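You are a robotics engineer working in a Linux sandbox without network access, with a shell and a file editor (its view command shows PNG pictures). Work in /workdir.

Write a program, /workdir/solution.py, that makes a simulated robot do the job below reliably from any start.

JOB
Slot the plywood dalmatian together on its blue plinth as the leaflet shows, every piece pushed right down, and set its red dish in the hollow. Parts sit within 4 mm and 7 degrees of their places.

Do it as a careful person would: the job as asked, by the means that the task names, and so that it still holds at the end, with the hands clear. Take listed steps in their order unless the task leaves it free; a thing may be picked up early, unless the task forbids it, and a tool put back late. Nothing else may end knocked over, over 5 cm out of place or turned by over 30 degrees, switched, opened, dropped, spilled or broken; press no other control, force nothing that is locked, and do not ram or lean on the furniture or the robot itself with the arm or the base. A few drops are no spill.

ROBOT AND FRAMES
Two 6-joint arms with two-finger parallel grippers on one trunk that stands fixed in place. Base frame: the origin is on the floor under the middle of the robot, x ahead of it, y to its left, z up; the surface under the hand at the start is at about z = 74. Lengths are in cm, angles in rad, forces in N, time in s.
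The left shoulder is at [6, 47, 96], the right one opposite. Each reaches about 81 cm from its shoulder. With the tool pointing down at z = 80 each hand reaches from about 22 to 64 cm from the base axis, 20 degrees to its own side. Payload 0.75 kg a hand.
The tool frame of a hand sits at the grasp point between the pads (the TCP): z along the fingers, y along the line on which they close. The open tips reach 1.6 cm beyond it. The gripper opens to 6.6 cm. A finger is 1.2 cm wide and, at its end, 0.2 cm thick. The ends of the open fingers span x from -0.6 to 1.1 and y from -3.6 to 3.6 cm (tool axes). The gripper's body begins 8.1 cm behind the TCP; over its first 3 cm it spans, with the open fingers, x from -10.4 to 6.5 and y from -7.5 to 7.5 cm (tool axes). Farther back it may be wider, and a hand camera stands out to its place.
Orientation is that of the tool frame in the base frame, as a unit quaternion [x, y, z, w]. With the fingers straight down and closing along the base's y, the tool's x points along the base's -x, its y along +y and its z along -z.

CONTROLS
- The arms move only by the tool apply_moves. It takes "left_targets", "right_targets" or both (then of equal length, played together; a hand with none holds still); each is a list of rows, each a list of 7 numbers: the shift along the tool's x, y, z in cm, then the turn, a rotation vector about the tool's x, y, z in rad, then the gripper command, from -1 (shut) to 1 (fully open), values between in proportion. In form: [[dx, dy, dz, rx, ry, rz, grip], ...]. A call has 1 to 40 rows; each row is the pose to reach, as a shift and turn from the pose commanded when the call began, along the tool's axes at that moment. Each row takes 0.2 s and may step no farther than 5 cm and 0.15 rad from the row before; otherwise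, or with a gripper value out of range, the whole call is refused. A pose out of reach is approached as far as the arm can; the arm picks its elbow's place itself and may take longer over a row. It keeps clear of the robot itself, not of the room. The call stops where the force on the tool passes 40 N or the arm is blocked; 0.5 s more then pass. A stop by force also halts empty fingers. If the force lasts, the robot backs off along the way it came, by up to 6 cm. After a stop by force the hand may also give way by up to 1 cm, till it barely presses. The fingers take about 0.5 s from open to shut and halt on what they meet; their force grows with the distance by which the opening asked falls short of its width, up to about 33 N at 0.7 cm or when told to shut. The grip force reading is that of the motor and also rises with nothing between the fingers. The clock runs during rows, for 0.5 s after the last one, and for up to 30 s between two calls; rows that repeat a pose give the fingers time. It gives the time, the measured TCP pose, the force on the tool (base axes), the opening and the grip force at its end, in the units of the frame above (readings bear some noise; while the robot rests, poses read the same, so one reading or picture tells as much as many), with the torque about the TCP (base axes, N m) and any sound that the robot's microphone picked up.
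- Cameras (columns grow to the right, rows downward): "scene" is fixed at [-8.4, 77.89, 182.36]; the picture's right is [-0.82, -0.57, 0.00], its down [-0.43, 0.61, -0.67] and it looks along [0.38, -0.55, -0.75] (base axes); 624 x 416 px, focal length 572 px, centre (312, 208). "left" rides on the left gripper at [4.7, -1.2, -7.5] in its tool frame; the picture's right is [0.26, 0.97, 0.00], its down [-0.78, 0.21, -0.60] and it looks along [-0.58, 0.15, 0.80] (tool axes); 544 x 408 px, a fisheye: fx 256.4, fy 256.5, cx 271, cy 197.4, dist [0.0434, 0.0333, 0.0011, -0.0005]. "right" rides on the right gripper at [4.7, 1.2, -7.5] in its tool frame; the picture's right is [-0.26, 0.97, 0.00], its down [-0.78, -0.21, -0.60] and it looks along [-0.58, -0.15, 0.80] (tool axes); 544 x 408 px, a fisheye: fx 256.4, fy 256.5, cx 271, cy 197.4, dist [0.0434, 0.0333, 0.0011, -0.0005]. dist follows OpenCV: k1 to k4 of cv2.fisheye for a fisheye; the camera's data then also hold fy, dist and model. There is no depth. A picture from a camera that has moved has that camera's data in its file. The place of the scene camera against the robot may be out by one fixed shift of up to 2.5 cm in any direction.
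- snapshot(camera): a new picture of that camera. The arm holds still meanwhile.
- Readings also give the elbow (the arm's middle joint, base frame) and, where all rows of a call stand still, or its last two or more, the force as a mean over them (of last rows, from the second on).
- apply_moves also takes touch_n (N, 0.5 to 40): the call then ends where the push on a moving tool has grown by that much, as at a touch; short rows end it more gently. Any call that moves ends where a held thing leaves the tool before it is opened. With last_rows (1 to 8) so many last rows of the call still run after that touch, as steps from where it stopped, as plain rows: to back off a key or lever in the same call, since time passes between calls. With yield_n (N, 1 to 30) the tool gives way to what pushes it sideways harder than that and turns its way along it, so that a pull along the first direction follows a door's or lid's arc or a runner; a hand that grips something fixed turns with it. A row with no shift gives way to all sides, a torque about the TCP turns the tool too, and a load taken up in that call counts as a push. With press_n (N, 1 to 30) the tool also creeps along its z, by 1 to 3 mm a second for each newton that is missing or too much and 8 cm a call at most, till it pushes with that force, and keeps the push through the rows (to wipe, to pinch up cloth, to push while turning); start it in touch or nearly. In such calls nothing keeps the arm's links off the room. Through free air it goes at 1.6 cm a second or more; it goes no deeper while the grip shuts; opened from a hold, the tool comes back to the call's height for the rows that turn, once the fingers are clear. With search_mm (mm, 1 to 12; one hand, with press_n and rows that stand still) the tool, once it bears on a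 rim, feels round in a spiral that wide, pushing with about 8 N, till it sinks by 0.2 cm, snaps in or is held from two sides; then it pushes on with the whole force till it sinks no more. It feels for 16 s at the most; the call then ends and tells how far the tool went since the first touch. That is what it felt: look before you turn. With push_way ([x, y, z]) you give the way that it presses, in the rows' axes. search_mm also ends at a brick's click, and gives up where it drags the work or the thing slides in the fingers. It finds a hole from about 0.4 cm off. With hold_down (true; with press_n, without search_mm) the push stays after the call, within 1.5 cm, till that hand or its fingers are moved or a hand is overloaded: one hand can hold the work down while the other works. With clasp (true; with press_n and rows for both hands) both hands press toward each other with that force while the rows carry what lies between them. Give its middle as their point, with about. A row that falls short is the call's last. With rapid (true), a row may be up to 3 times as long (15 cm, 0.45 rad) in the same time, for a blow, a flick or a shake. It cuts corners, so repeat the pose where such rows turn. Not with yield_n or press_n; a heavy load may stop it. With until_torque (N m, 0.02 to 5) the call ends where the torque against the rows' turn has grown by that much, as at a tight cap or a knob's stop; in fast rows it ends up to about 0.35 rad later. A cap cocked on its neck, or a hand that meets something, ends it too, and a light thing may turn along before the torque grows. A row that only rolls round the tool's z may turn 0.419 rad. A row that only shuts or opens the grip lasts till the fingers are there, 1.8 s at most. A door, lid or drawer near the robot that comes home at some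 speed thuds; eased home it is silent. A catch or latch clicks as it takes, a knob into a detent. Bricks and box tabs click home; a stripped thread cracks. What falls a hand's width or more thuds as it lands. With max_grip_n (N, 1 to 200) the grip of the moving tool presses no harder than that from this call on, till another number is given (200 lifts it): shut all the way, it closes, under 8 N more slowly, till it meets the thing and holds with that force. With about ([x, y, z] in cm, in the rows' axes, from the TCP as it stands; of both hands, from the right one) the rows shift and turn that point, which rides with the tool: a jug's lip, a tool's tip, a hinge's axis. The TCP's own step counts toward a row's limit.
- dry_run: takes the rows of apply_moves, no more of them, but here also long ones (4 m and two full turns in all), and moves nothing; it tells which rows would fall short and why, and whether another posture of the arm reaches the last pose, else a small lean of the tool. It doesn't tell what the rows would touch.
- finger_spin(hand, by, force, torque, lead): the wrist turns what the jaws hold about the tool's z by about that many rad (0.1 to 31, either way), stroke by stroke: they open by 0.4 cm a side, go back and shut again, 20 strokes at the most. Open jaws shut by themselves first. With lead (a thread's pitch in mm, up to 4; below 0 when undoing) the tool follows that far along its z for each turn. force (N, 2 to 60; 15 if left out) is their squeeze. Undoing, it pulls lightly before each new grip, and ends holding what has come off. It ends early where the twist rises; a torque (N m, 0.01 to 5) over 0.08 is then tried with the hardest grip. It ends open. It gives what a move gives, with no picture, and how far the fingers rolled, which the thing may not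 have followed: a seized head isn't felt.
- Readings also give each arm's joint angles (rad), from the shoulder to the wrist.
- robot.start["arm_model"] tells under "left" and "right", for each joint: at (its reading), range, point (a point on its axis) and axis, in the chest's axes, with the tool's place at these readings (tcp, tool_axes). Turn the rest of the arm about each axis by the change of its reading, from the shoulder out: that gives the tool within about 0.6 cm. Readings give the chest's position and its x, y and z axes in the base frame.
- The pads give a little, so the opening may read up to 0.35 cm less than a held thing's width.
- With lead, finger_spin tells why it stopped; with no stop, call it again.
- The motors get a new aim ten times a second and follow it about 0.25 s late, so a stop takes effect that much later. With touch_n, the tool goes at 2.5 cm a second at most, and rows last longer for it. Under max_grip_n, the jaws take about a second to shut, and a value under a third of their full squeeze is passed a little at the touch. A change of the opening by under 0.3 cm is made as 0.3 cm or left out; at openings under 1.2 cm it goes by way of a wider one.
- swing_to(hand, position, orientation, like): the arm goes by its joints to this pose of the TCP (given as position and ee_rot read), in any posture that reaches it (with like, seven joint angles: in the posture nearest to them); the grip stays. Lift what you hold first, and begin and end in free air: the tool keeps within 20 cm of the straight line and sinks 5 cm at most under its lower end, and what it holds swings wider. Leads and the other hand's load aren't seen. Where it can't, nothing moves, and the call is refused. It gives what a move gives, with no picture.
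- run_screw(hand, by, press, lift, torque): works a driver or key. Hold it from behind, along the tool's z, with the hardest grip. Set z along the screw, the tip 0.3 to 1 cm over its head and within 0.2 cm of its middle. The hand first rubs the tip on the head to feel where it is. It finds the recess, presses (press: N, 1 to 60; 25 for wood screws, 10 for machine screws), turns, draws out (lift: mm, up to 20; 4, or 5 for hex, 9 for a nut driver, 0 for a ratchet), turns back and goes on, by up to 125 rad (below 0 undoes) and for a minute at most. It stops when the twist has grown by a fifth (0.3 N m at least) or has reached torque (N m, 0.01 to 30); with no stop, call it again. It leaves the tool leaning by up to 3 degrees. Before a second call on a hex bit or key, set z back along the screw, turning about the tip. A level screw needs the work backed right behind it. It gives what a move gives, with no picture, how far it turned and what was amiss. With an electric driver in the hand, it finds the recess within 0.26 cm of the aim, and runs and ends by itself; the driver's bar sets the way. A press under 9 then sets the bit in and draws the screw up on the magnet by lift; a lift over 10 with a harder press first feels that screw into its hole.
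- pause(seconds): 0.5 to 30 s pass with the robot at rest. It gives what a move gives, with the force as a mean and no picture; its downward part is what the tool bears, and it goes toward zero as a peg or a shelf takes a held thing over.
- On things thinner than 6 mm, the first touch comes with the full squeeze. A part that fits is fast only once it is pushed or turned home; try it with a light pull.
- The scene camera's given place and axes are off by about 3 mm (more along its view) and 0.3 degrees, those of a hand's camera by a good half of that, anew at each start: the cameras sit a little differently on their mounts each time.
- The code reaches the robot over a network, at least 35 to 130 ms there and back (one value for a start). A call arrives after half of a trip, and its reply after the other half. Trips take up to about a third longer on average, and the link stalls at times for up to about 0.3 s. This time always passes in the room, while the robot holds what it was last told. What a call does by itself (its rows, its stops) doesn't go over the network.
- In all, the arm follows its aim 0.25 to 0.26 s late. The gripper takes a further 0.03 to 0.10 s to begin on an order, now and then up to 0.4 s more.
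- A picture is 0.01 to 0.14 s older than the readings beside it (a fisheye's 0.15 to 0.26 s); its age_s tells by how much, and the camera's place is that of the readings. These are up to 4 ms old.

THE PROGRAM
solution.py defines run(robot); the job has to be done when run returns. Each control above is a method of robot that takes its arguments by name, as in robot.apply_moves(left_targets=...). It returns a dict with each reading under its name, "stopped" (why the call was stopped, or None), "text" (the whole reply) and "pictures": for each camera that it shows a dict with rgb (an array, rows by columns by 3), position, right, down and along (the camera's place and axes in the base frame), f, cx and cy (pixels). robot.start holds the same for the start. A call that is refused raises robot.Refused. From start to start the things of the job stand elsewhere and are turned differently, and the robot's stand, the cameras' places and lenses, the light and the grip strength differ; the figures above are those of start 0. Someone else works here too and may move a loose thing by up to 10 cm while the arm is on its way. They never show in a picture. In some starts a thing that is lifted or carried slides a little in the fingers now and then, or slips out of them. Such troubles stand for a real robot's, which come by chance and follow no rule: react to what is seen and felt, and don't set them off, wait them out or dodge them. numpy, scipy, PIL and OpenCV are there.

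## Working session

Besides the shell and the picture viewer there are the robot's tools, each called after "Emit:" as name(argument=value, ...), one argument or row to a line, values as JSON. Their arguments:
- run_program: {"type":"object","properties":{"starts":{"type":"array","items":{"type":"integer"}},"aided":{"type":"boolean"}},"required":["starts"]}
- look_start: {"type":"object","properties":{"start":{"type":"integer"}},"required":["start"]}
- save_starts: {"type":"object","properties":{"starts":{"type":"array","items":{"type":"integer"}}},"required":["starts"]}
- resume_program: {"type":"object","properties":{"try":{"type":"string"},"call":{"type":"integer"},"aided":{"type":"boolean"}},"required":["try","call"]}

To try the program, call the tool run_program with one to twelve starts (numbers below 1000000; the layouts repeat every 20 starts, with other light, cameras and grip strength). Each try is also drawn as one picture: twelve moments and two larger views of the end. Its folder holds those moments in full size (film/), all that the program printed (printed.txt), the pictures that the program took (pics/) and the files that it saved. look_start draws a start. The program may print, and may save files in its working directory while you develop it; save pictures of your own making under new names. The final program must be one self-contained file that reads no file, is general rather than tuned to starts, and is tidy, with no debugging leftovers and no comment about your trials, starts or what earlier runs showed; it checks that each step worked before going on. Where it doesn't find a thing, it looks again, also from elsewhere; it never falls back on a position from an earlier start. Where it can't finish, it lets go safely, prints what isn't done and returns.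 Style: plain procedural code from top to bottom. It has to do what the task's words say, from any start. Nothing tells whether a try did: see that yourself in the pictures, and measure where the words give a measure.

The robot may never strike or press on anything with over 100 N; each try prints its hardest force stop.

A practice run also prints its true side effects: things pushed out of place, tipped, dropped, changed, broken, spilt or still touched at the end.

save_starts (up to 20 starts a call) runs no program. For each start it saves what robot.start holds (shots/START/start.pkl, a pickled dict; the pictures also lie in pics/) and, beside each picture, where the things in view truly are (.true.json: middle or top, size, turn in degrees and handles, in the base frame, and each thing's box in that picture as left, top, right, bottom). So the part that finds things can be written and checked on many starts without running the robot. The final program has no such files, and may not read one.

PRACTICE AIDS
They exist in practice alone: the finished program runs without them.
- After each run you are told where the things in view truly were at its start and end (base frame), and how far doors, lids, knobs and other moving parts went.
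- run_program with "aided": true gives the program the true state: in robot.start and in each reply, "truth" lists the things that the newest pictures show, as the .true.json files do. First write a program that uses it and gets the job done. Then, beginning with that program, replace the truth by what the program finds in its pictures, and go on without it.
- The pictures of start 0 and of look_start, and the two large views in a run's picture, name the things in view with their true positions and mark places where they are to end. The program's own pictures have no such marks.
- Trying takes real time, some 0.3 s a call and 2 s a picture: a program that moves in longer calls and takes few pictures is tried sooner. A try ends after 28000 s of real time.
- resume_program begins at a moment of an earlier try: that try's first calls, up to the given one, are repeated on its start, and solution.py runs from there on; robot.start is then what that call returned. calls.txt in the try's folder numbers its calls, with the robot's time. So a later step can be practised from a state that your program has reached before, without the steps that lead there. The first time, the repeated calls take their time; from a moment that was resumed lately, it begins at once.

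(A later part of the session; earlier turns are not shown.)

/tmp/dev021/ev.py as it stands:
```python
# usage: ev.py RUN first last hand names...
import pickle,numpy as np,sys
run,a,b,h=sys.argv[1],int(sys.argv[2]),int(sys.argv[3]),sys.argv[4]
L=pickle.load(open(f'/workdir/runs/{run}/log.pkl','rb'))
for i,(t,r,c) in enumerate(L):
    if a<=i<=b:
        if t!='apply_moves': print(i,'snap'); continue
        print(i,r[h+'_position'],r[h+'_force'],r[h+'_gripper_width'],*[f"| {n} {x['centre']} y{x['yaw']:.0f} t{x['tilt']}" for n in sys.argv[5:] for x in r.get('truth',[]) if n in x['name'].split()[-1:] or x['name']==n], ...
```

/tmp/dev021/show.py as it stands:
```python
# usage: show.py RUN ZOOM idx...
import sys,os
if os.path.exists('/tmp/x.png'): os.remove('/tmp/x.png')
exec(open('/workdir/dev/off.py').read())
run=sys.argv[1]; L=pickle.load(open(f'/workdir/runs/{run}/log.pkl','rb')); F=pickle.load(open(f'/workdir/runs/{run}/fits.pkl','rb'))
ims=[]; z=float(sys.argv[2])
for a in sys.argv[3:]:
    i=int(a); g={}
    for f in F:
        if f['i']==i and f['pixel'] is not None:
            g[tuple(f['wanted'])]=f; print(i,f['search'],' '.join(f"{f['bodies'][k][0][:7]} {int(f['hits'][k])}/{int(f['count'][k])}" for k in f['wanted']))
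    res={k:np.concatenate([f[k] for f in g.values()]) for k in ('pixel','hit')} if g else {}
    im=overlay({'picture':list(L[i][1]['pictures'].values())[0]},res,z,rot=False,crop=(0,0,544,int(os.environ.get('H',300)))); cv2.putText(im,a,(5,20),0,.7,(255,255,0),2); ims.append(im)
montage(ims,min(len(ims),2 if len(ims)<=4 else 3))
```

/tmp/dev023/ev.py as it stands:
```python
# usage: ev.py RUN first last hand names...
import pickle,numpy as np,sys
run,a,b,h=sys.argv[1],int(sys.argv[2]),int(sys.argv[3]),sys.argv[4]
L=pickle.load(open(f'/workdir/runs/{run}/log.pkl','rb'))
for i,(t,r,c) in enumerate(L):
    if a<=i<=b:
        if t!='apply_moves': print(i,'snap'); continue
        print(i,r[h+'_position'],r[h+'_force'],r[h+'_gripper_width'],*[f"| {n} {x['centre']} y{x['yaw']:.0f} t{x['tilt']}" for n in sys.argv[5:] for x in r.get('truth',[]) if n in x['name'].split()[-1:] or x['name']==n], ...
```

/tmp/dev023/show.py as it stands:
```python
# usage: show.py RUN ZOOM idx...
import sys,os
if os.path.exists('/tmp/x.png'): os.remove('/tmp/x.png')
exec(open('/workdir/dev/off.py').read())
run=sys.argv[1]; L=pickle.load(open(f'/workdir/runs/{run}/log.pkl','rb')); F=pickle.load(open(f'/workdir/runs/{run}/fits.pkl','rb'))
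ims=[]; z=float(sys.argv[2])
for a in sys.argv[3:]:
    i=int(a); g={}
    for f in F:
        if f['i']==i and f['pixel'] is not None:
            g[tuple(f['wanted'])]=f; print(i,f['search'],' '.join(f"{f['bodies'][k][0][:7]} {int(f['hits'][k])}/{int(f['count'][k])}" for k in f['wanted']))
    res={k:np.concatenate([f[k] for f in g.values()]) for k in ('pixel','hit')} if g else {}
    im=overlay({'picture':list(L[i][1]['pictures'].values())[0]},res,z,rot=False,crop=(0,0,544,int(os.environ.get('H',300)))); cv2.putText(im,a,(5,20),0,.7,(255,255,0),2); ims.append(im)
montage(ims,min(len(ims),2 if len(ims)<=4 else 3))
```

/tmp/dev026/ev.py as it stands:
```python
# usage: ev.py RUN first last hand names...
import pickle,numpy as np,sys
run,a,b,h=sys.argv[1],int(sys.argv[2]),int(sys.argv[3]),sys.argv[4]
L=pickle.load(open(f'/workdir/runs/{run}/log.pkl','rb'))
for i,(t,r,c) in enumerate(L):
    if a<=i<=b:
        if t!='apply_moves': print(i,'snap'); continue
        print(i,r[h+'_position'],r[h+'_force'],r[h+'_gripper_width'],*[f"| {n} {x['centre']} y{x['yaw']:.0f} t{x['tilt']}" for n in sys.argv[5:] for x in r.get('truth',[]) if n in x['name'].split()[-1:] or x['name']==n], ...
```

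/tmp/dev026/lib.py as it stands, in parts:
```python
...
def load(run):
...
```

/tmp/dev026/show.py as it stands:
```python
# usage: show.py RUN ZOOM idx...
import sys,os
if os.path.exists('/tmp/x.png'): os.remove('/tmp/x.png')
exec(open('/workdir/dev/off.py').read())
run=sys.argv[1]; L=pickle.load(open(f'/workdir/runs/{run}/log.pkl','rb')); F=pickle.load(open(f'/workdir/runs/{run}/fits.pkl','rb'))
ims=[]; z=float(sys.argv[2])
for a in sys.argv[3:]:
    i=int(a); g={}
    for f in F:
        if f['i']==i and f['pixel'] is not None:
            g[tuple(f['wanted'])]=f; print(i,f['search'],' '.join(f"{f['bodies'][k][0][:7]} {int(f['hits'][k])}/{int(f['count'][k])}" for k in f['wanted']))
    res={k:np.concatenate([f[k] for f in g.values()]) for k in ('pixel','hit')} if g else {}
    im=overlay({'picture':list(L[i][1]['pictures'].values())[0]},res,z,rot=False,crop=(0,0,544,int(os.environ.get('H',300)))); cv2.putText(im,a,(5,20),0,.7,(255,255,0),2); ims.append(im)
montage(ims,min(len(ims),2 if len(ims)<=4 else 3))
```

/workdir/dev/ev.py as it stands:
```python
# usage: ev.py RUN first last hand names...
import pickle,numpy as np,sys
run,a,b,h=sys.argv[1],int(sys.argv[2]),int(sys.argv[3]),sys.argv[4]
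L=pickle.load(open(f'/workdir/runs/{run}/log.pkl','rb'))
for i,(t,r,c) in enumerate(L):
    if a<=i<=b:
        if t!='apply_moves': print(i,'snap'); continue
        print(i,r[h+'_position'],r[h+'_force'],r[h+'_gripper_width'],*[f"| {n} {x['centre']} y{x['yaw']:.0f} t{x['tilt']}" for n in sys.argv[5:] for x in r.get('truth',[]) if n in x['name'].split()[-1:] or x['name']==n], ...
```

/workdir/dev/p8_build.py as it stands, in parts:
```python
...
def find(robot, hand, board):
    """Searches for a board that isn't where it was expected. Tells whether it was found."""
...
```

```bash
cd /workdir; for r in 028_start106 028_start108; do sed -n '/##### ears/,$p' runs/$r/debug.txt | cut -c1-420; done; for r in 026_start19 026_start29 023_start4 026_start17 028_start112; do tail -7 runs/$r/debug.txt | cut -c1-420; done
```

```text
##### ears 489
===== ears (25, 24.0, array([1.79, 3.79, 0.  ])) 937.60 490
rack #492 [185/194] 0.92 False
at grip [ 0.14 -0.1   0.04  0.47  0.3  -0.13]
opening 0.31
  held #496 [31/42] 0 0.74 [ 0.02 -0.01 -0.02  0.01  0.02  0.1 ]
  held #498 [43/48] 0.08 0.83 [ 0.33 -0.28 -0.02 -0.08  0.07  2.49]
  dog #498 [1660/1770] [[ 0.09 -0.07  0.01]] [[0.01 0.36 4.34]] [0.97]
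  held #500 [45/48] 0 0.92 [ 0.33 -0.28 -0.02 -0.16  0.08  2.55]
  dog #500 [1766/1874] [[ 0.1  -0.08  0.01]] [[ 0.19 -0.06  2.58]] [0.96]
settled 3.08 [[ 0.11 -0.11  3.27]] 503
down 2.48 [[ 0.07 -0.08  2.84]] [0.1, -0.1, 1.5]
  held #505 [43/47] 0 0.92 [ 0.32 -0.28 -0.02 -0.19  0.05  2.57]
down 1.94 [[ 0.08 -0.14  2.25]] [0.3, -1.5, 2.0]
down 1.88 [[ 0.07 -0.13  2.2 ]] [1.1, -0.5, 2.4]
  held #508 [43/46] 0 0.94 [ 0.32 -0.28 -0.02 -0.22  0.05  2.6 ]
down 1.30 [[ 0.09 -0.17  1.59]] [-0.2, 1.1, 1.6]
  held #509 [43/46] 0 0.93 [ 0.32 -0.28 -0.02 -0.21  0.02  2.62]
  dog #509 [1733/1876] [[ 0.1  -0.15  0.03]] [[ 0.17 -0.19  1.57]] [0.89]
settled 1.88 [[0.01 0.09 1.89]] 512
down 1.25 [[-0.1   0.08  1.46]] [0.7, -1.2, 2.3]
down 0.63 [[-0.06 -0.03  0.77]] [-0.4, -1.4, 2.0]
down 0.00 [[0.01 0.01 0.18]] [0.9, -2.3, 1.6]
press [[-0.13 -0.13  0.08]] [-0.3, -1.3, 4.3]
  held #516 [31/34] 0 0.91 [ 0.32 -0.28 -0.02 -0.28  0.04  2.65]
  dog #516 [1720/1853] [[ 0.1  -0.2   0.01]] [[ 0.1  -0.19  0.11]] [0.9]
relaxed [[0.08 0.09 0.42]] [-1.8, 6.6, -1.3]
placed #521 [1739/1885] 0.93 [-0.04  0.18  0.05 -0.26 -0.14  0.67]
##### review 521
   refit ears 0.34 1 0.39 [-0.04  0.01  0.01 -0.01 -0.55 -0.3 ]
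   refit ears 0.34 3 0.88 [-0.36  0.01  0.08 -0.    0.18  3.87]
  AMISS ears #523 0.88 [-0.38  0.01  0.08  0.05  0.28  4.01]
  AMISS ears #525 0.98 [-0.32  0.    0.12  0.19  0.65  2.53]
   refit bone 0.36 1 0.40 [-0.03  0.08 -0.   -0.1   2.29  1.18]
   refit bone 0.36 3 0.51 [-0.25  0.11  0.03  0.46  1.96  2.71]
  AMISS ears #528 0.95 [-0.3   0.    0.1   0.2   0.57  1.65]
   refit bone 0.33 1 0.59 [-0.15  0.11 -0.05  0.3  -0.71  0.68]
  AMISS bone #528 0.59 [-0.32  0.13  0.06  0.23 -0.65  1.11]
review [1362/1573] {'hind legs': (0.91, 0.1), 'front legs': (0.89, 0.1), 'rump': (0.96, 0.2), 'large rib a': (0.98, 0.2), 'small rib a': (0.92, 0.1), 'large rib b': (0.92, 0.1), 'ears': (0.88, 0.7), 'large rib c': (0.94, 0.1), 'small rib b': (0.85, 0.2), 'backbone': (0.92, 0.2), 'head': (0.66, 0.4), 'tail': (0.94, 0.2), 'collar': (0.92, 0.2), 'bone': (0.07, 0.7), 'dish': (0.41, 0.2)}
review [471/551] {'hind legs': (0.0, 0.1), 'front legs': (0.98, 0.1), 'rump': (0.0, 0.2), 'large rib a': (0.73, 0.2), 'small rib a': (0.0, 0.1), 'large rib b': (0.0, 0.1), 'ears': (0.98, 0.7), 'large rib c': (0.0, 0.1), 'small rib b': (0.0, 0.2), 'backbone': (0.67, 0.2), 'head': (0.93, 0.4), 'tail': (0.0, 0.2), 'collar': (0.94, 0.2), 'bone': (0.36, 0.7), 'dish': (0.75, 0.2)}
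review [750/894] {'hind legs': (0.92, 0.1), 'front legs': (0.91, 0.1), 'rump': (0.82, 0.2), 'large rib a': (1.0, 0.2), 'small rib a': (0.91, 0.1), 'large rib b': (1.0, 0.1), 'ears': (0.95, 0.7), 'large rib c': (0.91, 0.1), 'small rib b': (0.88, 0.2), 'backbone': (0.98, 0.2), 'head': (0.85, 0.4), 'tail': (0.48, 0.2), 'collar': (0.84, 0.2), 'bone': (0.59, 0.7), 'dish': (0.48, 0.2)}
review [883/952] {'hind legs': (0.93, 0.1), 'front legs': (0.9, 0.1), 'rump': (0.87, 0.2), 'large rib a': (0.0, 0.2), 'small rib a': (0.97, 0.1), 'large rib b': (0.98, 0.1), 'ears': (0.94, 0.7), 'large rib c': (0.98, 0.1), 'small rib b': (0.98, 0.2), 'backbone': (0.79, 0.2), 'head': (1.0, 0.4), 'tail': (0.95, 0.2), 'collar': (0.97, 0.2), 'bone': (0.85, 0.7), 'dish': (0.67, 0.2)}
DONE [] 1023.90
##### ears 511
===== ears (25, 23.4, array([1.79, 3.79, 0.  ])) 929.50 512
rack #514 [194/200] 0.96 False
at grip [ 0.1  -0.01 -0.09  0.01 -0.06  0.02]
opening 0.31
  held #518 [43/44] 0 0.97 [ 0.02 -0.02 -0.01 -0.01  0.05  0.13]
  held #520 [40/41] 0 0.97 [ 0.04 -0.03 -0.01 -0.02  0.03  0.21]
  dog #520 [1750/1853] [[ 0.03 -0.06 -0.  ]] [[-0.05  0.11  4.11]] [0.95]
  held #522 [40/44] 0 0.91 [ 0.03 -0.02 -0.01  0.    0.03  0.18]
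  dog #522 [1791/1893] [[ 0.05 -0.06  0.  ]] [[ 0.22 -0.24  2.79]] [0.94]
settled 3.08 [[ 0.07 -0.09  3.12]] 525
down 2.48 [[ 0.03 -0.1   2.68]] [0.4, -4.6, 1.3]
down 1.88 [[ 0.02 -0.06  2.02]] [1.2, -6.8, 1.5]
  held #527 [36/39] 0 0.91 [ 0.03 -0.02 -0.01  0.06  0.01  0.12]
  dog #527 [1810/1921] [[ 0.06 -0.06  0.01]] [[ 0.08 -0.15  2.01]] [0.92]
settled 1.88 [[ 0.02 -0.01  1.66]] 529
down 1.25 [[ 0.04 -0.02  1.3 ]] [1.2, -7.3, 1.6]
down 0.63 [[ 0.06 -0.12  1.03]] [0.8, -6.1, 1.6]
  held #532 [34/39] 0 0.88 [ 0.03 -0.02 -0.01  0.03  0.02  0.16]
down 0.13 [[ 0.14 -0.05  0.13]] [-0.1, -2.5, 1.9]
down 0.00 [[ 0.12 -0.08 -0.05]] [-0.6, -0.3, 1.9]
press [[-0.05 -0.25 -0.15]] [1.0, -4.2, 6.9]
  held #535 [29/33] 0.02 0.87 [ 0.01 -0.01  0.   -0.06  0.03  0.13]
  dog #535 [1718/1884] [[ 0.13 -0.14 -0.01]] [[ 0.17 -0.25 -0.13]] [0.84]
relaxed [[ 0.18 -0.14 -0.06]] [-0.8, 7.8, 0.9]
placed #543 [1773/1938] 0.92 [-0.05  0.18  0.04 -0.38  1.06  0.54]
##### review 543
   refit ears 0.41 1 0.86 [-0.21  0.01  0.07  0.3   2.75  0.77]
review [1342/1481] {'hind legs': (0.96, 0.1), 'front legs': (0.92, 0.1), 'rump': (0.95, 0.2), 'large rib a': (0.95, 0.2), 'small rib a': (0.93, 0.1), 'large rib b': (0.96, 0.2), 'ears': (0.86, 0.6), 'large rib c': (0.98, 0.2), 'small rib b': (0.95, 0.1), 'backbone': (0.91, 0.3), 'head': (0.96, 0.3), 'tail': (0.81, 0.2), 'collar': (0.9, 0.1), 'bone': (0.56, 0.3), 'dish': (0.2, 0.1)}
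review [509/576] {'hind legs': (0.0, 0.1), 'front legs': (0.95, 0.1), 'rump': (0.0, 0.2), 'large rib a': (0.9, 0.2), 'small rib a': (0.0, 0.1), 'large rib b': (0.97, 0.2), 'ears': (0.96, 0.6), 'large rib c': (0.0, 0.2), 'small rib b': (0.0, 0.1), 'backbone': (0.86, 0.3), 'head': (0.86, 0.3), 'tail': (0.0, 0.2), 'collar': (0.89, 0.1), 'bone': (0.32, 0.3), 'dish': (0.42, 0.1)}
review [921/1104] {'hind legs': (0.8, 0.1), 'front legs': (0.71, 0.1), 'rump': (0.85, 0.2), 'large rib a': (0.03, 0.2), 'small rib a': (0.92, 0.1), 'large rib b': (0.92, 0.2), 'ears': (0.8, 0.6), 'large rib c': (0.91, 0.2), 'small rib b': (0.96, 0.1), 'backbone': (0.88, 0.3), 'head': (0.72, 0.3), 'tail': (0.7, 0.2), 'collar': (0.77, 0.1), 'bone': (0.45, 0.3), 'dish': (0.77, 0.1)}
review [728/821] {'hind legs': (0.87, 0.1), 'front legs': (0.0, 0.1), 'rump': (0.9, 0.2), 'large rib a': (0.0, 0.2), 'small rib a': (0.89, 0.1), 'large rib b': (0.89, 0.2), 'ears': (0.0, 0.6), 'large rib c': (0.86, 0.2), 'small rib b': (0.93, 0.1), 'backbone': (0.88, 0.3), 'head': (0.0, 0.3), 'tail': (0.77, 0.2), 'collar': (0.0, 0.1), 'bone': (0.0, 0.3), 'dish': (0.0, 0.1)}
DONE [] 1012.40
placed #639 [1604/1750] 0.93 [-0.01  0.22  0.04 -0.36  0.97  0.44]
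##### review 639
review [611/674] {'hind legs': (0.0, 0.1), 'front legs': (0.85, 0.0), 'rump': (0.0, 0.1), 'large rib a': (0.92, 0.1), 'small rib a': (0.0, 0.1), 'large rib b': (0.42, 0.1), 'ears': (0.64, 0.2), 'large rib c': (0.0, 0.1), 'small rib b': (0.0, 0.1), 'backbone': (0.94, 0.2), 'head': (0.92, 0.4), 'tail': (0.0, 0.1), 'collar': (0.9, 0.2), 'bone': (0.89, 0.3), 'dish': (0.68, 0.1)}
review [1332/1500] {'hind legs': (0.94, 0.1), 'front legs': (0.85, 0.0), 'rump': (0.92, 0.1), 'large rib a': (0.92, 0.1), 'small rib a': (0.86, 0.1), 'large rib b': (0.95, 0.1), 'ears': (0.88, 0.2), 'large rib c': (0.94, 0.1), 'small rib b': (0.96, 0.1), 'backbone': (0.97, 0.2), 'head': (0.86, 0.4), 'tail': (0.0, 0.1), 'collar': (0.73, 0.2), 'bone': (0.57, 0.3), 'dish': (0.84, 0.1)}
review [516/657] {'hind legs': (0.11, 0.1), 'front legs': (0.83, 0.0), 'rump': (0.69, 0.1), 'large rib a': (0.9, 0.1), 'small rib a': (0.0, 0.1), 'large rib b': (0.0, 0.1), 'ears': (0.54, 0.2), 'large rib c': (0.0, 0.1), 'small rib b': (0.0, 0.1), 'backbone': (0.86, 0.2), 'head': (0.94, 0.4), 'tail': (0.0, 0.1), 'collar': (0.62, 0.2), 'bone': (0.59, 0.3), 'dish': (0.62, 0.1)}
review [1069/1119] {'hind legs': (0.92, 0.1), 'front legs': (0.89, 0.0), 'rump': (0.89, 0.1), 'large rib a': (0.98, 0.1), 'small rib a': (0.96, 0.1), 'large rib b': (0.98, 0.1), 'ears': (0.92, 0.2), 'large rib c': (0.96, 0.1), 'small rib b': (0.95, 0.1), 'backbone': (0.95, 0.2), 'head': (0.95, 0.4), 'tail': (0.0, 0.1), 'collar': (0.0, 0.2), 'bone': (0.0, 0.3), 'dish': (0.0, 0.1)}
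DONE [] 1349.30
placed #512 [1612/1723] 0.96 [ 0.06  0.19 -0.03  0.32  0.59 -0.72]
##### review 512
review [1006/1104] {'hind legs': (0.9, 0.0), 'front legs': (0.9, 0.0), 'rump': (0.0, 0.1), 'large rib a': (0.94, 0.1), 'small rib a': (0.95, 0.1), 'large rib b': (0.96, 0.1), 'ears': (0.79, 0.2), 'large rib c': (0.96, 0.1), 'small rib b': (0.0, 0.1), 'backbone': (0.96, 0.1), 'head': (0.96, 0.3), 'tail': (0.0, 0.2), 'collar': (0.84, 0.1), 'bone': (0.22, 0.1), 'dish': (0.74, 0.0)}
review [957/1070] {'hind legs': (0.89, 0.0), 'front legs': (0.81, 0.0), 'rump': (0.94, 0.1), 'large rib a': (0.7, 0.1), 'small rib a': (0.93, 0.1), 'large rib b': (0.78, 0.1), 'ears': (0.0, 0.2), 'large rib c': (0.94, 0.1), 'small rib b': (0.98, 0.1), 'backbone': (0.94, 0.1), 'head': (0.9, 0.3), 'tail': (0.94, 0.2), 'collar': (0.0, 0.1), 'bone': (0.0, 0.1), 'dish': (0.0, 0.0)}
review [1037/1144] {'hind legs': (0.93, 0.0), 'front legs': (0.82, 0.0), 'rump': (0.0, 0.1), 'large rib a': (0.92, 0.1), 'small rib a': (0.99, 0.1), 'large rib b': (0.97, 0.1), 'ears': (0.79, 0.2), 'large rib c': (0.95, 0.1), 'small rib b': (0.03, 0.1), 'backbone': (0.94, 0.1), 'head': (0.95, 0.3), 'tail': (0.0, 0.2), 'collar': (0.85, 0.1), 'bone': (0.74, 0.1), 'dish': (0.38, 0.0)}
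review [939/1000] {'hind legs': (0.93, 0.0), 'front legs': (0.51, 0.0), 'rump': (0.95, 0.1), 'large rib a': (0.91, 0.1), 'small rib a': (0.97, 0.1), 'large rib b': (0.89, 0.1), 'ears': (0.0, 0.2), 'large rib c': (0.87, 0.1), 'small rib b': (0.99, 0.1), 'backbone': (0.93, 0.1), 'head': (0.0, 0.3), 'tail': (0.95, 0.2), 'collar': (0.0, 0.1), 'bone': (0.0, 0.1), 'dish': (0.0, 0.0)}
DONE [] 972.10
placed #590 [1633/1729] 0.97 [-0.05  0.17  0.04 -0.36  0.24  0.63]
##### review 590
review #592 [916/977] {'hind legs': (0.0, 0.1), 'front legs': (0.99, 0.1), 'rump': (0.0, 0.2), 'large rib a': (0.87, 0.1), 'small rib a': (0.0, 0.1), 'large rib b': (0.94, 0.1), 'ears': (0.9, 0.1), 'large rib c': (0.96, 0.1), 'small rib b': (0.0, 0.1), 'backbone': (0.93, 0.2), 'head': (0.98, 0.2), 'tail': (0.0, 0.1), 'collar': (0.9, 0.1), 'bone': (0.86, 0.2), 'dish': (0.61, 0.0)}
review #594 [1411/1573] {'hind legs': (0.95, 0.0), 'front legs': (0.93, 0.1), 'rump': (0.95, 0.1), 'large rib a': (0.79, 0.2), 'small rib a': (0.92, 0.1), 'large rib b': (0.97, 0.2), 'ears': (0.66, 0.2), 'large rib c': (0.9, 0.1), 'small rib b': (0.92, 0.1), 'backbone': (0.95, 0.3), 'head': (0.9, 0.3), 'tail': (0.94, 0.1), 'collar': (0.95, 0.2), 'bone': (0.62, 0.2), 'dish': (0.89, 0.1)}
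review #597 [810/993] {'hind legs': (0.0, 0.0), 'front legs': (0.85, 0.0), 'rump': (0.0, 0.1), 'large rib a': (0.93, 0.1), 'small rib a': (0.0, 0.1), 'large rib b': (0.93, 0.1), 'ears': (0.65, 0.2), 'large rib c': (0.89, 0.1), 'small rib b': (0.0, 0.1), 'backbone': (0.89, 0.2), 'head': (0.95, 0.3), 'tail': (0.0, 0.1), 'collar': (0.77, 0.1), 'bone': (0.68, 0.2), 'dish': (0.55, 0.1)}
review #599 [950/1008] {'hind legs': (0.94, 0.0), 'front legs': (0.0, 0.0), 'rump': (0.96, 0.1), 'large rib a': (0.92, 0.2), 'small rib a': (0.87, 0.2), 'large rib b': (0.97, 0.2), 'ears': (0.0, 0.2), 'large rib c': (0.95, 0.2), 'small rib b': (1.0, 0.1), 'backbone': (0.84, 0.2), 'head': (0.0, 0.3), 'tail': (0.94, 0.1), 'collar': (0.0, 0.1), 'bone': (0.0, 0.2), 'dish': (0.0, 0.1)}
DONE [] 1133.00
   refit dish 0.41 3 0.66 [-0.09 -0.08 -0.29 -4.48  3.91  0.  ]
  AMISS dish #614 0.66 [-0.11 -0.09  0.   -3.92  4.32  0.03]
review [910/985] {'hind legs': (0.86, 0.0), 'front legs': (0.95, 0.1), 'rump': (0.93, 0.2), 'large rib a': (0.95, 0.1), 'small rib a': (0.99, 0.1), 'large rib b': (0.88, 0.1), 'ears': (0.72, 0.2), 'large rib c': (0.94, 0.4), 'small rib b': (0.94, 0.1), 'backbone': (0.92, 0.3), 'head': (0.0, 0.2), 'tail': (0.51, 0.1), 'collar': (0.69, 0.1), 'bone': (0.0, 0.3), 'dish': (0.7, 0.7)}
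review [1440/1532] {'hind legs': (0.96, 0.0), 'front legs': (0.94, 0.1), 'rump': (0.99, 0.2), 'large rib a': (0.94, 0.1), 'small rib a': (0.9, 0.1), 'large rib b': (1.0, 0.1), 'ears': (0.99, 0.2), 'large rib c': (0.83, 0.4), 'small rib b': (0.99, 0.1), 'backbone': (0.95, 0.3), 'head': (0.94, 0.2), 'tail': (0.97, 0.1), 'collar': (0.89, 0.1), 'bone': (0.83, 0.3), 'dish': (0.41, 0.7)}
review [416/469] {'hind legs': (0.85, 0.0), 'front legs': (0.96, 0.1), 'rump': (0.0, 0.2), 'large rib a': (0.97, 0.1), 'small rib a': (0.0, 0.1), 'large rib b': (0.69, 0.1), 'ears': (0.72, 0.2), 'large rib c': (0.19, 0.4), 'small rib b': (0.0, 0.1), 'backbone': (0.95, 0.3), 'head': (0.82, 0.2), 'tail': (0.0, 0.1), 'collar': (0.62, 0.1), 'bone': (0.7, 0.3), 'dish': (0.66, 0.7)}
review [786/847] {'hind legs': (1.0, 0.0), 'front legs': (0.89, 0.1), 'rump': (0.0, 0.2), 'large rib a': (0.0, 0.1), 'small rib a': (0.98, 0.1), 'large rib b': (0.94, 0.1), 'ears': (0.99, 0.2), 'large rib c': (0.99, 0.4), 'small rib b': (0.18, 0.1), 'backbone': (0.92, 0.3), 'head': (0.93, 0.2), 'tail': (0.0, 0.1), 'collar': (0.91, 0.1), 'bone': (0.81, 0.3), 'dish': (0.91, 0.7)}
DONE [] 1220.10
placed #706 [1016/1078] 0.99 [ 0.01  0.01  0.02  0.28  0.35 -0.05]
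##### review 706
review [227/318] {'hind legs': (0.43, 0.0), 'front legs': (0.63, 0.1), 'rump': (0.0, 0.1), 'large rib a': (0.06, 0.1), 'small rib a': (0.0, 0.1), 'large rib b': (0.0, 0.1), 'ears': (0.0, 0.1), 'large rib c': (0.0, 0.1), 'small rib b': (0.0, 0.1), 'backbone': (0.0, 0.1), 'head': (0.0, 0.2), 'tail': (0.0, 0.1), 'collar': (0.0, 0.1), 'bone': (0.0, 0.3), 'dish': (0.49, 0.0)}
review [809/919] {'hind legs': (0.84, 0.0), 'front legs': (0.9, 0.1), 'rump': (0.0, 0.1), 'large rib a': (0.94, 0.1), 'small rib a': (0.23, 0.1), 'large rib b': (0.93, 0.1), 'ears': (0.94, 0.1), 'large rib c': (0.73, 0.1), 'small rib b': (0.06, 0.1), 'backbone': (0.88, 0.1), 'head': (0.94, 0.2), 'tail': (0.0, 0.1), 'collar': (0.98, 0.1), 'bone': (0.89, 0.3), 'dish': (0.74, 0.0)}
review [835/933] {'hind legs': (0.98, 0.0), 'front legs': (0.84, 0.1), 'rump': (0.69, 0.1), 'large rib a': (0.64, 0.1), 'small rib a': (0.9, 0.1), 'large rib b': (0.92, 0.1), 'ears': (0.0, 0.1), 'large rib c': (0.97, 0.1), 'small rib b': (0.89, 0.1), 'backbone': (0.95, 0.1), 'head': (0.0, 0.2), 'tail': (0.84, 0.1), 'collar': (0.0, 0.1), 'bone': (0.0, 0.3), 'dish': (0.48, 0.0)}
review [1373/1487] {'hind legs': (0.95, 0.0), 'front legs': (0.93, 0.1), 'rump': (0.97, 0.1), 'large rib a': (0.96, 0.1), 'small rib a': (0.9, 0.1), 'large rib b': (0.84, 0.1), 'ears': (0.98, 0.1), 'large rib c': (0.98, 0.1), 'small rib b': (0.95, 0.1), 'backbone': (0.96, 0.1), 'head': (0.97, 0.2), 'tail': (0.95, 0.1), 'collar': (0.82, 0.1), 'bone': (0.9, 0.3), 'dish': (0.49, 0.0)}
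DONE [] 1431.60
```

```bash
cd /workdir; H=408 python3 dev/show.py 028_start106 2 521 525 | cut -c1-300; python3 dev/ev.py 028_start106 514 532 left ears head collar | cut -c1-250
```

```text
521 False plinth 58/59 hind le 133/144 front l 67/72 rump 66/74 large r 145/147 small r 93/97 large r 164/166 ears 108/115 large r 146/153 small r 104/107 backbon 210/215 head 216/240 tail 88/108 collar 33/38 bone 76/102 dish 26/39
525 False plinth 79/79 hind le 0/0 front l 41/42 rump 0/0 large r 8/9 small r 0/0 large r 0/0 ears 104/107 large r 0/0 small r 0/0 backbon 20/30 head 65/70 tail 0/0 collar 89/95 bone 24/68 dish 36/48
525 True bone 27/69
525 True bone 34/68
514 [28.29, -0.39, 96.39] [0.9, -2.3, 1.6] 0.31 | ears [29.8, -0.5, 94.3] y179 t3 | head [29.6, -2.0, 92.5] y89 t3 | collar [29.5, -0.2, 89.2] y179 t2 
515 [28.42, -0.52, 96.28] [-0.3, -1.3, 4.3] 0.31 | ears [29.9, -0.7, 94.2] y179 t3 | head [29.8, -2.2, 92.4] y89 t3 | collar [29.6, -0.3, 89.1] y179 t3 
516 snap
517 [28.33, -0.4, 96.61] [-2.2, 6.5, -1.2] 0.31 | ears [29.8, -0.5, 94.5] y179 t3 | head [29.7, -2.1, 92.5] y89 t3 | collar [29.5, -0.2, 89.2] y179 t3 
518 [28.35, -0.47, 96.6] [-1.8, 6.6, -1.3] 0.31 | ears [29.9, -0.6, 94.5] y179 t3 | head [29.7, -2.1, 92.5] y89 t4 | collar [29.5, -0.2, 89.2] y179 t3 
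519 [28.35, -0.42, 96.6] [-1.0, 2.9, -0.9] 2.0 | ears [30.0, -0.5, 94.2] y179 t5 | head [29.8, -2.1, 92.5] y89 t5 | collar [29.6, -0.2, 89.2] y179 t3 
520 [28.31, -0.26, 100.22] [-0.3, -1.1, -3.6] 2.0 | ears [30.0, -0.5, 94.2] y179 t5 | head [29.8, -2.1, 92.5] y89 t5 | collar [29.6, -0.2, 89.2] y179 t3 
521 snap
522 [30.29, 13.9, 103.23] [3.6, -5.7, 1.5] 2.42 | ears [30.0, -0.5, 94.2] y179 t5 | head [29.8, -2.1, 92.5] y89 t5 | collar [29.6, -0.2, 89.2] y179 t3 
523 snap
524 [36.31, 3.76, 101.05] [4.2, -5.4, 1.8] 2.42 | ears [30.0, -0.5, 94.2] y179 t5 | head [29.8, -2.1, 92.5] y89 t5 | collar [29.6, -0.2, 89.2] y179 t3 
525 snap
526 [24.07, 38.32, 103.68] [3.0, -1.9, 1.2] 2.42 | ears [30.0, -0.5, 94.2] y179 t5 | head [29.8, -2.1, 92.5] y89 t5 | collar [29.6, -0.2, 89.2] y179 t3 
527 [24.05, 38.37, 103.65] [2.5, -1.6, 0.9] 2.42 | ears [30.0, -0.5, 94.2] y179 t5 | head [29.8, -2.1, 92.5] y89 t5 | collar [29.6, -0.2, 89.2] y179 t3 
528 snap
529 [24.06, 38.4, 103.61] [2.0, -2.5, 2.1] 2.42 | ears [30.0, -0.5, 94.2] y179 t5 | head [29.8, -2.1, 92.5] y89 t5 | collar [29.6, -0.2, 89.2] y179 t3 
530 snap
531 [24.03, 38.43, 103.59] [1.3, -1.7, 0.1] 2.42 | ears [30.0, -0.5, 94.2] y179 t5 | head [29.8, -2.1, 92.5] y89 t5 | collar [29.6, -0.2, 89.2] y179 t3 
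```

View /tmp/x.png

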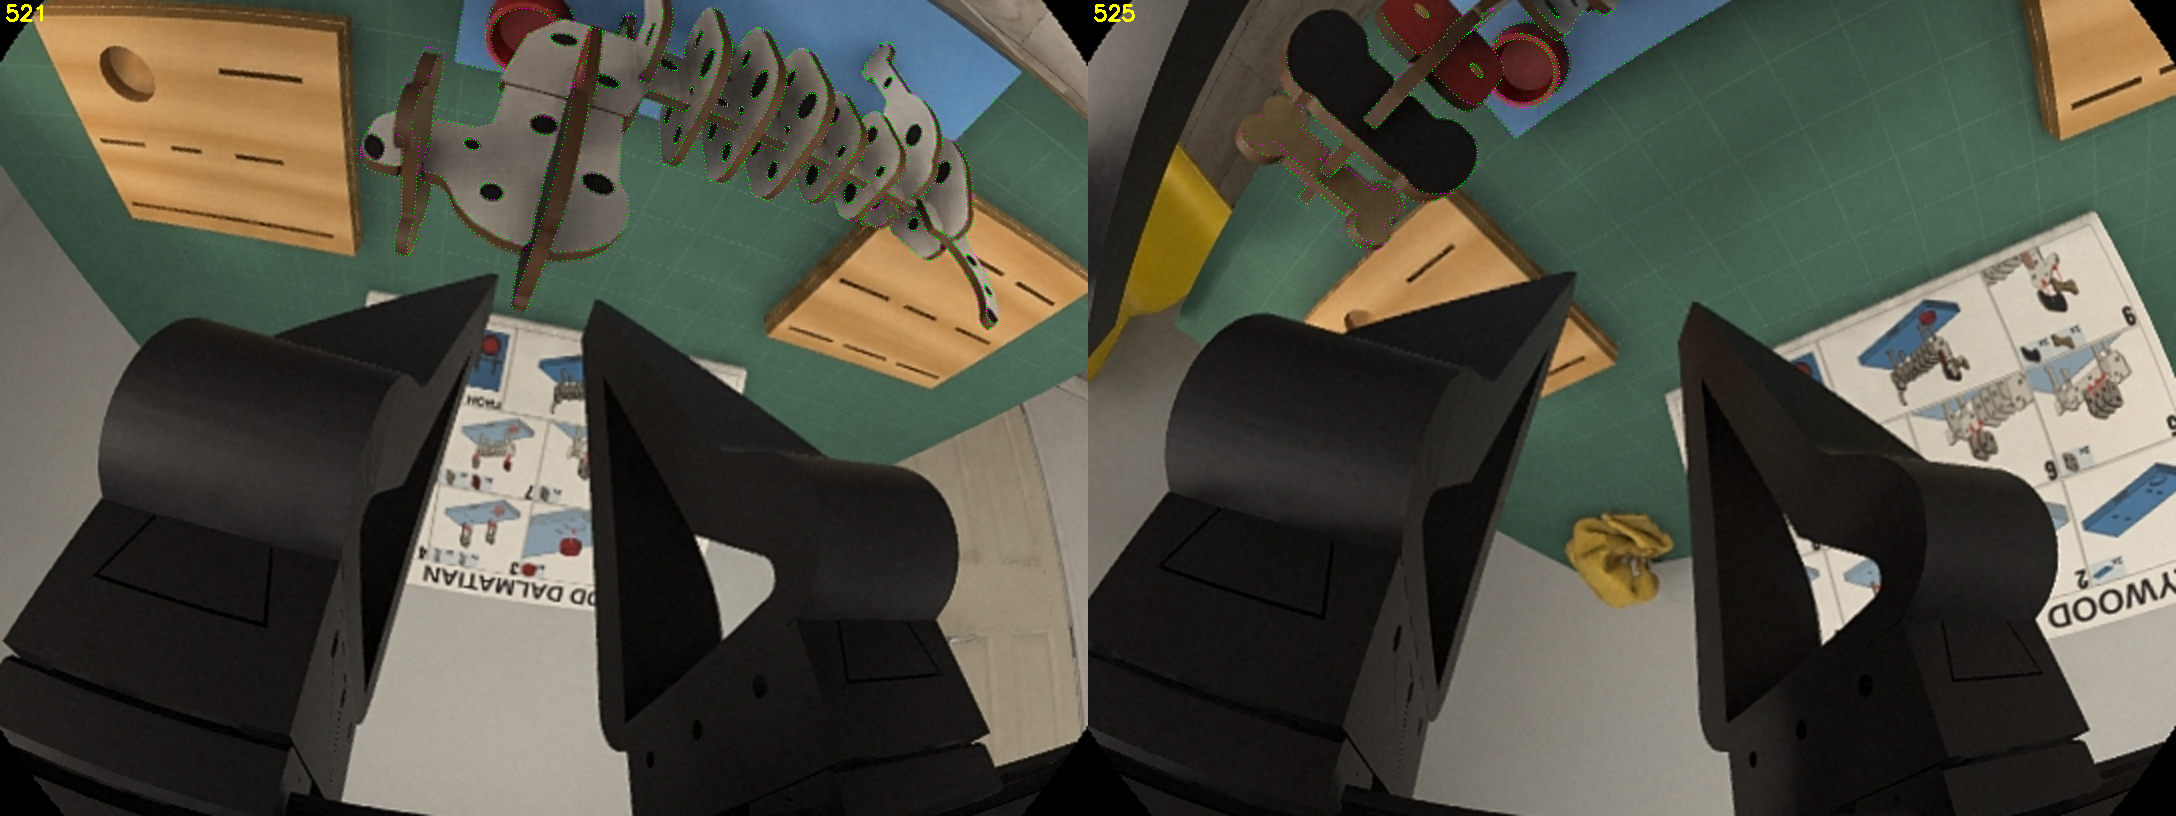

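```bash
cd /workdir; cat > /tmp/rel.py <<'E'
import glob,pickle,sys,re,numpy as np
name=sys.argv[1]; hand='left' if name=='ears' else 'right'
for d in sorted(sum([glob.glob(f'/workdir/runs/{a}_*') for a in sys.argv[2:]],[])):
    try: L=pickle.load(open(d+'/log.pkl','rb'))
    except: continue
    T=open(d+'/debug.txt').read()
    if '===== '+name not in T: continue
    seg=T[T.rindex('===== '+name):]
    seg=seg[:seg.find('#####')] if '#####' in seg else seg
    m=re.search(r'relaxed \[\[(.*?)\]\]',seg); p=re.search(r'placed #(\d+)',seg)
    if not (m and p): continue
    dog=re.findall(r'  dog #(\d+) \S+ \[\[(.*?)\]\] \[\[(.*?)\]\]',seg[:m.start()])
    i=int(p.group(1))
    def state(j):
        last={}
        for t,r,c in L[max(0,j-30):j+1]:
            for x in r.get('truth',[]): last[x['name'].split()[-1] if 'legs' not in x['name'] else x['name']]=x
        pl=last['plinth']; a=np.radians(pl['yaw']); o={}
        for n in ('head',name,'collar','backbone'):
            v=np.array(last[n]['centre'])-pl['centre']; o[n]=(-v[0]*np.sin(a)+v[1]*np.cos(a),last[n]['tilt'])
        t=np.array(L[j][1].get(hand+'_position',[0,0,0]))-pl['centre']
        return o,-t[0]*np.sin(a)+t[1]*np.cos(a)
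    j=i
    while not (L[j][0]=='apply_moves' and L[j][1][hand+'_gripper_width']<0.6): j-=1
    (a,side),(b,_),(c,_),(e,_)=state(j),state(i),state(int(dog[0][0])-1),state(int(dog[1][0])-1)
    sh=float(dog[-1][1].split()[1]); rel=float(m.group(1).split()[1])
    est=float(dog[1][1].split()[1])*0+float(dog[1][2].split()[1])
    print(d[14:].ljust(13),f"side {side:+.1f} head0 {c['head'][0]:+.2f} t{c['head'][1]} est {float(dog[0][1].split()[1]):+.2f} | above: true {e[name][0]:+.2f} t{e[name][1]} est {est:+.2f} | release: est {sh+rel:+.2f} true {a[name][0]:+.2f} t{a[name][1]} head {a['head'][0]:+.2f} t{a['head'][1]} est {sh:+.2f} | after {b[name][0]:+.2f} head {b['head'][0]:+.2f} t{b['head'][1]}")
E
python3 /tmp/rel.py ears 023 026 028
```

```text
023_start0    side -2.1 head0 +0.10 t0 est +0.02 | above: true -0.00 t5 est -0.12 | release: est +0.03 true +0.40 t4 head +0.30 t4 est +0.08 | after +0.70 head +0.50 t6
023_start1    side +2.2 head0 -0.15 t0 est -0.11 | above: true +0.06 t0 est +0.08 | release: est -0.07 true -0.16 t0 head -0.05 t0 est -0.11 | after -0.16 head -0.06 t0
023_start10   side +2.1 head0 +0.11 t0 est +0.04 | above: true +0.05 t1 est +0.00 | release: est +0.05 true -0.01 t0 head +0.01 t0 est +0.01 | after -0.01 head +0.11 t0
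023_start2    side +1.8 head0 -0.25 t0 est -0.09 | above: true -0.14 t5 est +0.02 | release: est +0.06 true -0.14 t5 head -0.14 t2 est -0.11 | after -0.14 head -0.14 t0
023_start3    side +1.9 head0 +0.02 t0 est +0.02 | above: true +0.06 t1 est +0.03 | release: est +0.15 true +0.10 t1 head +0.02 t1 est -0.00 | after +0.06 head +0.04 t0
023_start4    side +1.9 head0 -0.07 t0 est +0.01 | above: true -0.10 t4 est +0.05 | release: est +0.01 true -0.29 t3 head -0.17 t2 est -0.08 | after -0.51 head -0.39 t5
023_start6    side -1.7 head0 +0.15 t1 est +0.05 | above: true +0.07 t4 est -0.09 | release: est -0.05 true +0.17 t3 head +0.14 t1 est +0.08 | after +0.07 head +0.04 t1
023_start7    side +1.4 head0 -0.03 t0 est +0.07 | above: true -0.00 t1 est +0.11 | release: est +0.07 true -0.05 t0 head -0.03 t0 est +0.03 | after -0.05 head -0.03 t0
023_start8    side +2.2 head0 +0.07 t0 est -0.02 | above: true +0.00 t1 est -0.03 | release: est +0.03 true +0.06 t2 head +0.08 t1 est -0.01 | after +0.04 head +0.11 t0
023_start9    side +2.0 head0 +0.14 t0 est +0.03 | above: true +0.23 t1 est +0.13 | release: est -0.03 true +0.03 t1 head +0.05 t0 est -0.00 | after +0.13 head +0.04 t0
026_start11   side -1.9 head0 +0.13 t1 est +0.04 | above: true +0.24 t1 est +0.14 | release: est +0.03 true +0.25 t1 head +0.15 t1 est +0.09 | after +0.12 head +0.13 t1
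026_start12   side -1.8 head0 +0.03 t0 est +0.02 | above: true -0.02 t0 est +0.12 | release: est +0.04 true -0.13 t1 head -0.08 t1 est +0.03 | after -0.02 head +0.03 t0
026_start13   side +1.3 head0 -0.02 t0 est +0.01 | above: true +0.06 t1 est +0.11 | release: est +0.07 true +0.06 t1 head +0.07 t0 est -0.01 | after +0.06 head -0.02 t0
026_start14   side +1.8 head0 -0.02 t0 est +0.01 | above: true -0.01 t1 est -0.07 | release: est +0.04 true +0.03 t0 head +0.11 t1 est -0.01 | after -0.01 head -0.02 t0
026_start15   side +2.1 head0 +0.12 t0 est +0.07 | above: true +0.08 t1 est +0.07 | release: est +0.17 true +0.20 t1 head +0.12 t0 est -0.00 | after +0.08 head +0.12 t0
026_start16   side +2.4 head0 -0.15 t0 est -0.04 | above: true -0.09 t0 est -0.09 | release: est -0.04 true -0.05 t0 head -0.05 t1 est -0.02 | after -0.12 head -0.15 t0
026_start17   side +1.0 head0 -0.26 t0 est -0.11 | above: true -0.44 t0 est -0.24 | release: est -0.11 true -0.34 t0 head -0.26 t1 est -0.15 | after -0.25 head -0.26 t0
026_start18   side +1.3 head0 +0.03 t0 est -0.00 | above: true -0.09 t1 est -0.08 | release: est +0.11 true -0.10 t45 head -0.57 t8 est -0.00 | after +27.06 head -0.27 t4
026_start19   side +1.1 head0 -0.01 t0 est +0.05 | above: true -0.16 t3 est +0.14 | release: est -0.23 true -0.77 t2 head -0.63 t5 est -0.25 | after -0.57 head -0.43 t4
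026_start20   side +1.8 head0 -0.06 t0 est +0.06 | above: true -0.28 t1 est -0.22 | release: est +0.01 true -0.08 t2 head -0.06 t1 est -0.01 | after -0.08 head -0.16 t0
026_start29   side +0.9 head0 -0.43 t4 est -0.40 | above: true -0.39 t1 est -0.38 | release: est -0.40 true -0.68 t1 head -0.62 t5 est -0.35 | after -0.49 head -0.43 t3
026_start5    side +1.5 head0 -0.09 t0 est -0.01 | above: true +0.01 t1 est +0.07 | release: est -0.03 true -0.13 t1 head -0.14 t0 est -0.04 | after -0.04 head -0.09 t0
028_start100  side +1.6 head0 +0.06 t0 est -0.03 | above: true -0.23 t0 est -0.31 | release: est -0.05 true -0.04 t1 head -0.05 t1 est -0.07 | after -0.04 head +0.06 t0
028_start101  side +1.8 head0 -0.02 t0 est +0.01 | above: true +0.15 t1 est +0.19 | release: est -0.04 true -0.05 t1 head -0.14 t0 est -0.06 | after -0.03 head -0.12 t0
028_start102  side +2.2 head0 +0.04 t0 est +0.03 | above: true +0.11 t1 est +0.06 | release: est +0.15 true +0.21 t1 head +0.13 t1 est -0.01 | after +0.12 head +0.04 t0
028_start103  side +1.2 head0 +0.18 t0 est +0.10 | above: true -0.02 t4 est +0.06 | release: est +0.10 true -0.11 t4 head +0.01 t1 est -0.03 | after +0.08 head +0.12 t0
028_start104  side +1.7 head0 -0.04 t0 est +0.02 | above: true -0.06 t3 est +0.06 | release: est +0.02 true -0.20 t2 head -0.15 t1 est -0.07 | after -0.07 head -0.04 t0
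028_start106  side +1.1 head0 -0.09 t0 est -0.07 | above: true -0.26 t4 est -0.06 | release: est -0.11 true -0.46 t3 head -0.29 t4 est -0.20 | after -0.56 head -0.39 t5
028_start108  side +1.8 head0 -0.11 t0 est -0.06 | above: true -0.34 t1 est -0.24 | release: est -0.28 true -0.37 t1 head -0.30 t2 est -0.14 | after -0.47 head -0.33 t4
028_start109  side +2.0 head0 +0.13 t0 est +0.02 | above: true +0.08 t1 est -0.01 | release: est +0.14 true +0.08 t0 head +0.13 t0 est -0.01 | after +0.08 head +0.13 t0
028_start110  side +2.4 head0 +0.14 t0 est +0.07 | above: true +0.21 t1 est +0.12 | release: est +0.07 true +0.11 t0 head +0.20 t1 est +0.02 | after +0.05 head +0.14 t0
028_start112  side -1.8 head0 +0.23 t0 est +0.02 | above: true +0.48 t0 est +0.37 | release: est +0.16 true +0.28 t0 head +0.33 t0 est +0.04 | after +0.18 head +0.23 t0
```

```bash
cd /workdir; for r in 028_start103 028_start104 023_start4; do sed -n '/##### ears/,/settled/p' runs/$r/debug.txt | cut -c1-150; a=$(grep '##### ears' runs/$r/debug.txt | head -1 | awk '{print $3}'); python3 dev/ev.py $r $((a+2)) $((a+17)) left ears | grep -v snap; done
```

```text
##### ears 465
===== ears (25, 20.7, array([1.79, 3.79, 0.  ])) 875.40 466
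rack #468 [186/200] 0.87 False
at grip [-0.03  0.1   0.07 -0.3  -0.11  0.16]
opening 0.34
  held #473 [35/46] 0 0.77 [ 0.02 -0.01 -0.03  0.07 -0.01  0.07]
  held #476 [40/46] 0.08 0.78 [ 0.22 -0.15 -0.04  0.06 -0.05  1.36]
  dog #476 [1645/1746] [[0.02 0.1  0.02]] [[ 0.41 -0.02  4.52]] [0.91]
  held #478 [45/46] 0 0.98 [ 0.21 -0.14 -0.04  0.07 -0.06  1.33]
  dog #478 [1723/1831] [[0.02 0.04 0.03]] [[0.3  0.06 2.52]] [0.9]
settled 3.08 [[0.02 0.01 2.93]] 480
467 [31.02, 36.12, 81.9] [1.2, -0.2, 3.4] 2.41 | ears [31.4, 39.0, 77.3] y-91 t0 
469 [30.85, 36.81, 81.58] [3.5, -2.7, -3.2] 2.41 | ears [31.4, 39.0, 77.3] y-91 t0 
470 [30.82, 36.96, 78.69] [-0.4, 0.0, 1.2] 2.41 | ears [31.4, 39.0, 77.3] y-91 t0 
471 [30.89, 36.95, 78.68] [-1.3, 1.0, 4.6] 0.34 | ears [31.3, 39.0, 77.3] y-91 t0 
472 [30.64, 37.18, 81.03] [-0.7, -0.1, -3.4] 0.34 | ears [31.0, 39.2, 79.6] y-90 t1 
474 [30.59, 5.02, 102.3] [-2.5, 5.6, -2.9] 0.34 | ears [32.1, 5.0, 99.9] y155 t12 
475 [25.48, -4.25, 100.94] [0.5, -0.3, 1.9] 0.34 | ears [26.8, -4.9, 98.6] y123 t5 
477 [25.32, -4.24, 98.94] [2.6, -5.8, 1.2] 0.34 | ears [26.6, -4.9, 96.6] y124 t4 
479 [25.13, -4.35, 99.35] [2.5, -1.8, 2.0] 0.34 | ears [26.4, -5.1, 97.0] y123 t4 
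480 [25.07, -4.48, 98.92] [0.3, -1.8, 2.4] 0.34 | ears [26.3, -5.2, 96.6] y123 t4 
481 [25.21, -4.32, 98.3] [0.4, -1.3, 1.2] 0.34 | ears [26.5, -5.0, 96.0] y123 t4 
##### ears 488
===== ears (25, 24.5, array([1.79, 3.79, 0.  ])) 940.90 489
rack #492 [191/199] 0.93 False
at grip [ 0.1  -0.14 -0.04  0.39  0.01 -0.26]
opening 0.31
  held #497 [33/45] 0 0.73 [-0.02  0.01 -0.05  0.06  0.01 -0.11]
  held #500 [44/48] 0.08 0.84 [ 0.07 -0.13 -0.05  0.05  0.01  0.77]
  dog #500 [1554/1640] [[0.09 0.02 0.02]] [[-0.19  0.5   4.22]] [0.96]
  held #502 [38/43] 0 0.88 [ 0.06 -0.13 -0.05 -0.04  0.08  0.8 ]
  dog #502 [1581/1661] [[0.1  0.02 0.02]] [[0.08 0.06 2.77]] [0.95]
settled 3.08 [[-0.    0.01  3.04]] 504
490 [36.79, 47.18, 81.85] [1.8, -1.3, 1.5] 2.42 | ears [36.6, 48.8, 77.3] y-91 t0 
491 [36.79, 47.15, 81.78] [0.8, 0.0, 3.0] 2.42 | ears [36.6, 48.8, 77.3] y-91 t0 
493 [36.61, 47.38, 78.88] [1.3, -0.8, 1.7] 2.42 | ears [36.6, 48.8, 77.3] y-91 t0 
494 [36.61, 47.43, 78.9] [3.7, -0.5, -1.2] 2.42 | ears [36.6, 48.8, 77.3] y-91 t0 
495 [36.47, 47.51, 78.89] [2.3, -2.9, 1.1] 0.31 | ears [36.6, 48.9, 77.3] y-90 t0 
496 [36.27, 47.56, 81.07] [-1.0, 0.0, -4.2] 0.31 | ears [36.4, 49.0, 79.4] y-90 t0 
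498 [37.76, 14.49, 101.69] [-5.1, 4.5, -1.4] 0.31 | ears [38.8, 13.7, 99.5] y154 t16 
499 [28.14, -1.35, 100.25] [0.3, -0.7, 1.3] 0.31 | ears [28.3, -3.2, 98.3] y99 t4 
501 [28.5, -1.67, 98.75] [0.9, -2.3, 1.4] 0.31 | ears [28.6, -3.6, 96.8] y99 t3 
503 [28.52, -1.7, 99.02] [0.5, -1.6, 2.1] 0.31 | ears [28.7, -3.6, 97.1] y99 t3 
504 [28.55, -1.72, 98.46] [2.1, -2.0, 1.5] 0.31 | ears [28.7, -3.6, 96.5] y99 t3 
505 [28.61, -1.62, 97.84] [0.9, -2.0, 2.5] 0.31 | ears [28.8, -3.6, 95.9] y99 t3 
##### ears 556
===== ears (25, 24.1, array([1.79, 3.39, 0.  ])) 1041.10 557
rack #560 [184/195] 0.90 False
at grip [ 0.13 -0.03  0.02  0.15  0.1   0.18]
opening 0.31
  held #564 [24/32] 1 0.74 [-0.01  0.   -0.02  0.03 -0.01 -0.05]
  held #567 [33/34] 1 0.96 [ 0.05 -0.04  0.   -0.01 -0.03  0.25]
  dog #567 [1530/1625] [[0.04 0.01 0.02]] [[-0.01  0.28  4.43]] [0.96]
  held #569 [30/34] 1 0.87 [ 0.01 -0.01  0.   -0.07  0.01  0.1 ]
  dog #569 [1551/1643] [[0.05 0.01 0.02]] [[0.09 0.05 2.98]] [0.95]
settled 3.08 [[0.04 0.04 2.98]] 570
558 [36.43, 46.9, 83.51] [0.3, 0.7, 1.7] 2.38 | ears [36.6, 48.8, 77.3] y-90 t0 
559 [36.37, 46.91, 81.6] [1.5, 0.5, 2.3] 2.38 | ears [36.6, 48.8, 77.3] y-90 t0 
561 [36.54, 47.08, 78.39] [-0.8, 0.4, 1.6] 2.38 | ears [36.6, 48.8, 77.3] y-90 t0 
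562 [36.54, 47.12, 78.37] [2.1, -1.4, 3.7] 0.31 | ears [36.7, 48.8, 77.3] y-91 t0 
563 [36.57, 47.06, 80.76] [0.5, 0.8, -2.4] 0.31 | ears [36.7, 48.8, 79.7] y-90 t0 
565 [36.02, 9.58, 101.49] [-3.8, 5.4, -2.3] 0.31 | ears [37.5, 8.4, 99.9] y148 t12 
566 [27.15, -2.92, 99.86] [0.6, -1.4, 1.8] 0.31 | ears [27.6, -5.1, 98.6] y106 t4 
568 [27.34, -3.14, 98.46] [0.5, 0.3, 1.5] 0.31 | ears [27.8, -5.3, 97.1] y106 t4 
570 [27.39, -3.15, 97.84] [1.9, -5.5, 1.3] 0.31 | ears [27.8, -5.3, 96.5] y106 t3 
571 [27.41, -3.11, 97.21] [0.4, 0.1, 2.4] 0.31 | ears [27.8, -5.3, 95.9] y106 t3 
573 [27.4, -3.13, 96.75] [-0.7, -0.5, 2.0] 0.31 | ears [27.8, -5.3, 95.5] y106 t3 
```

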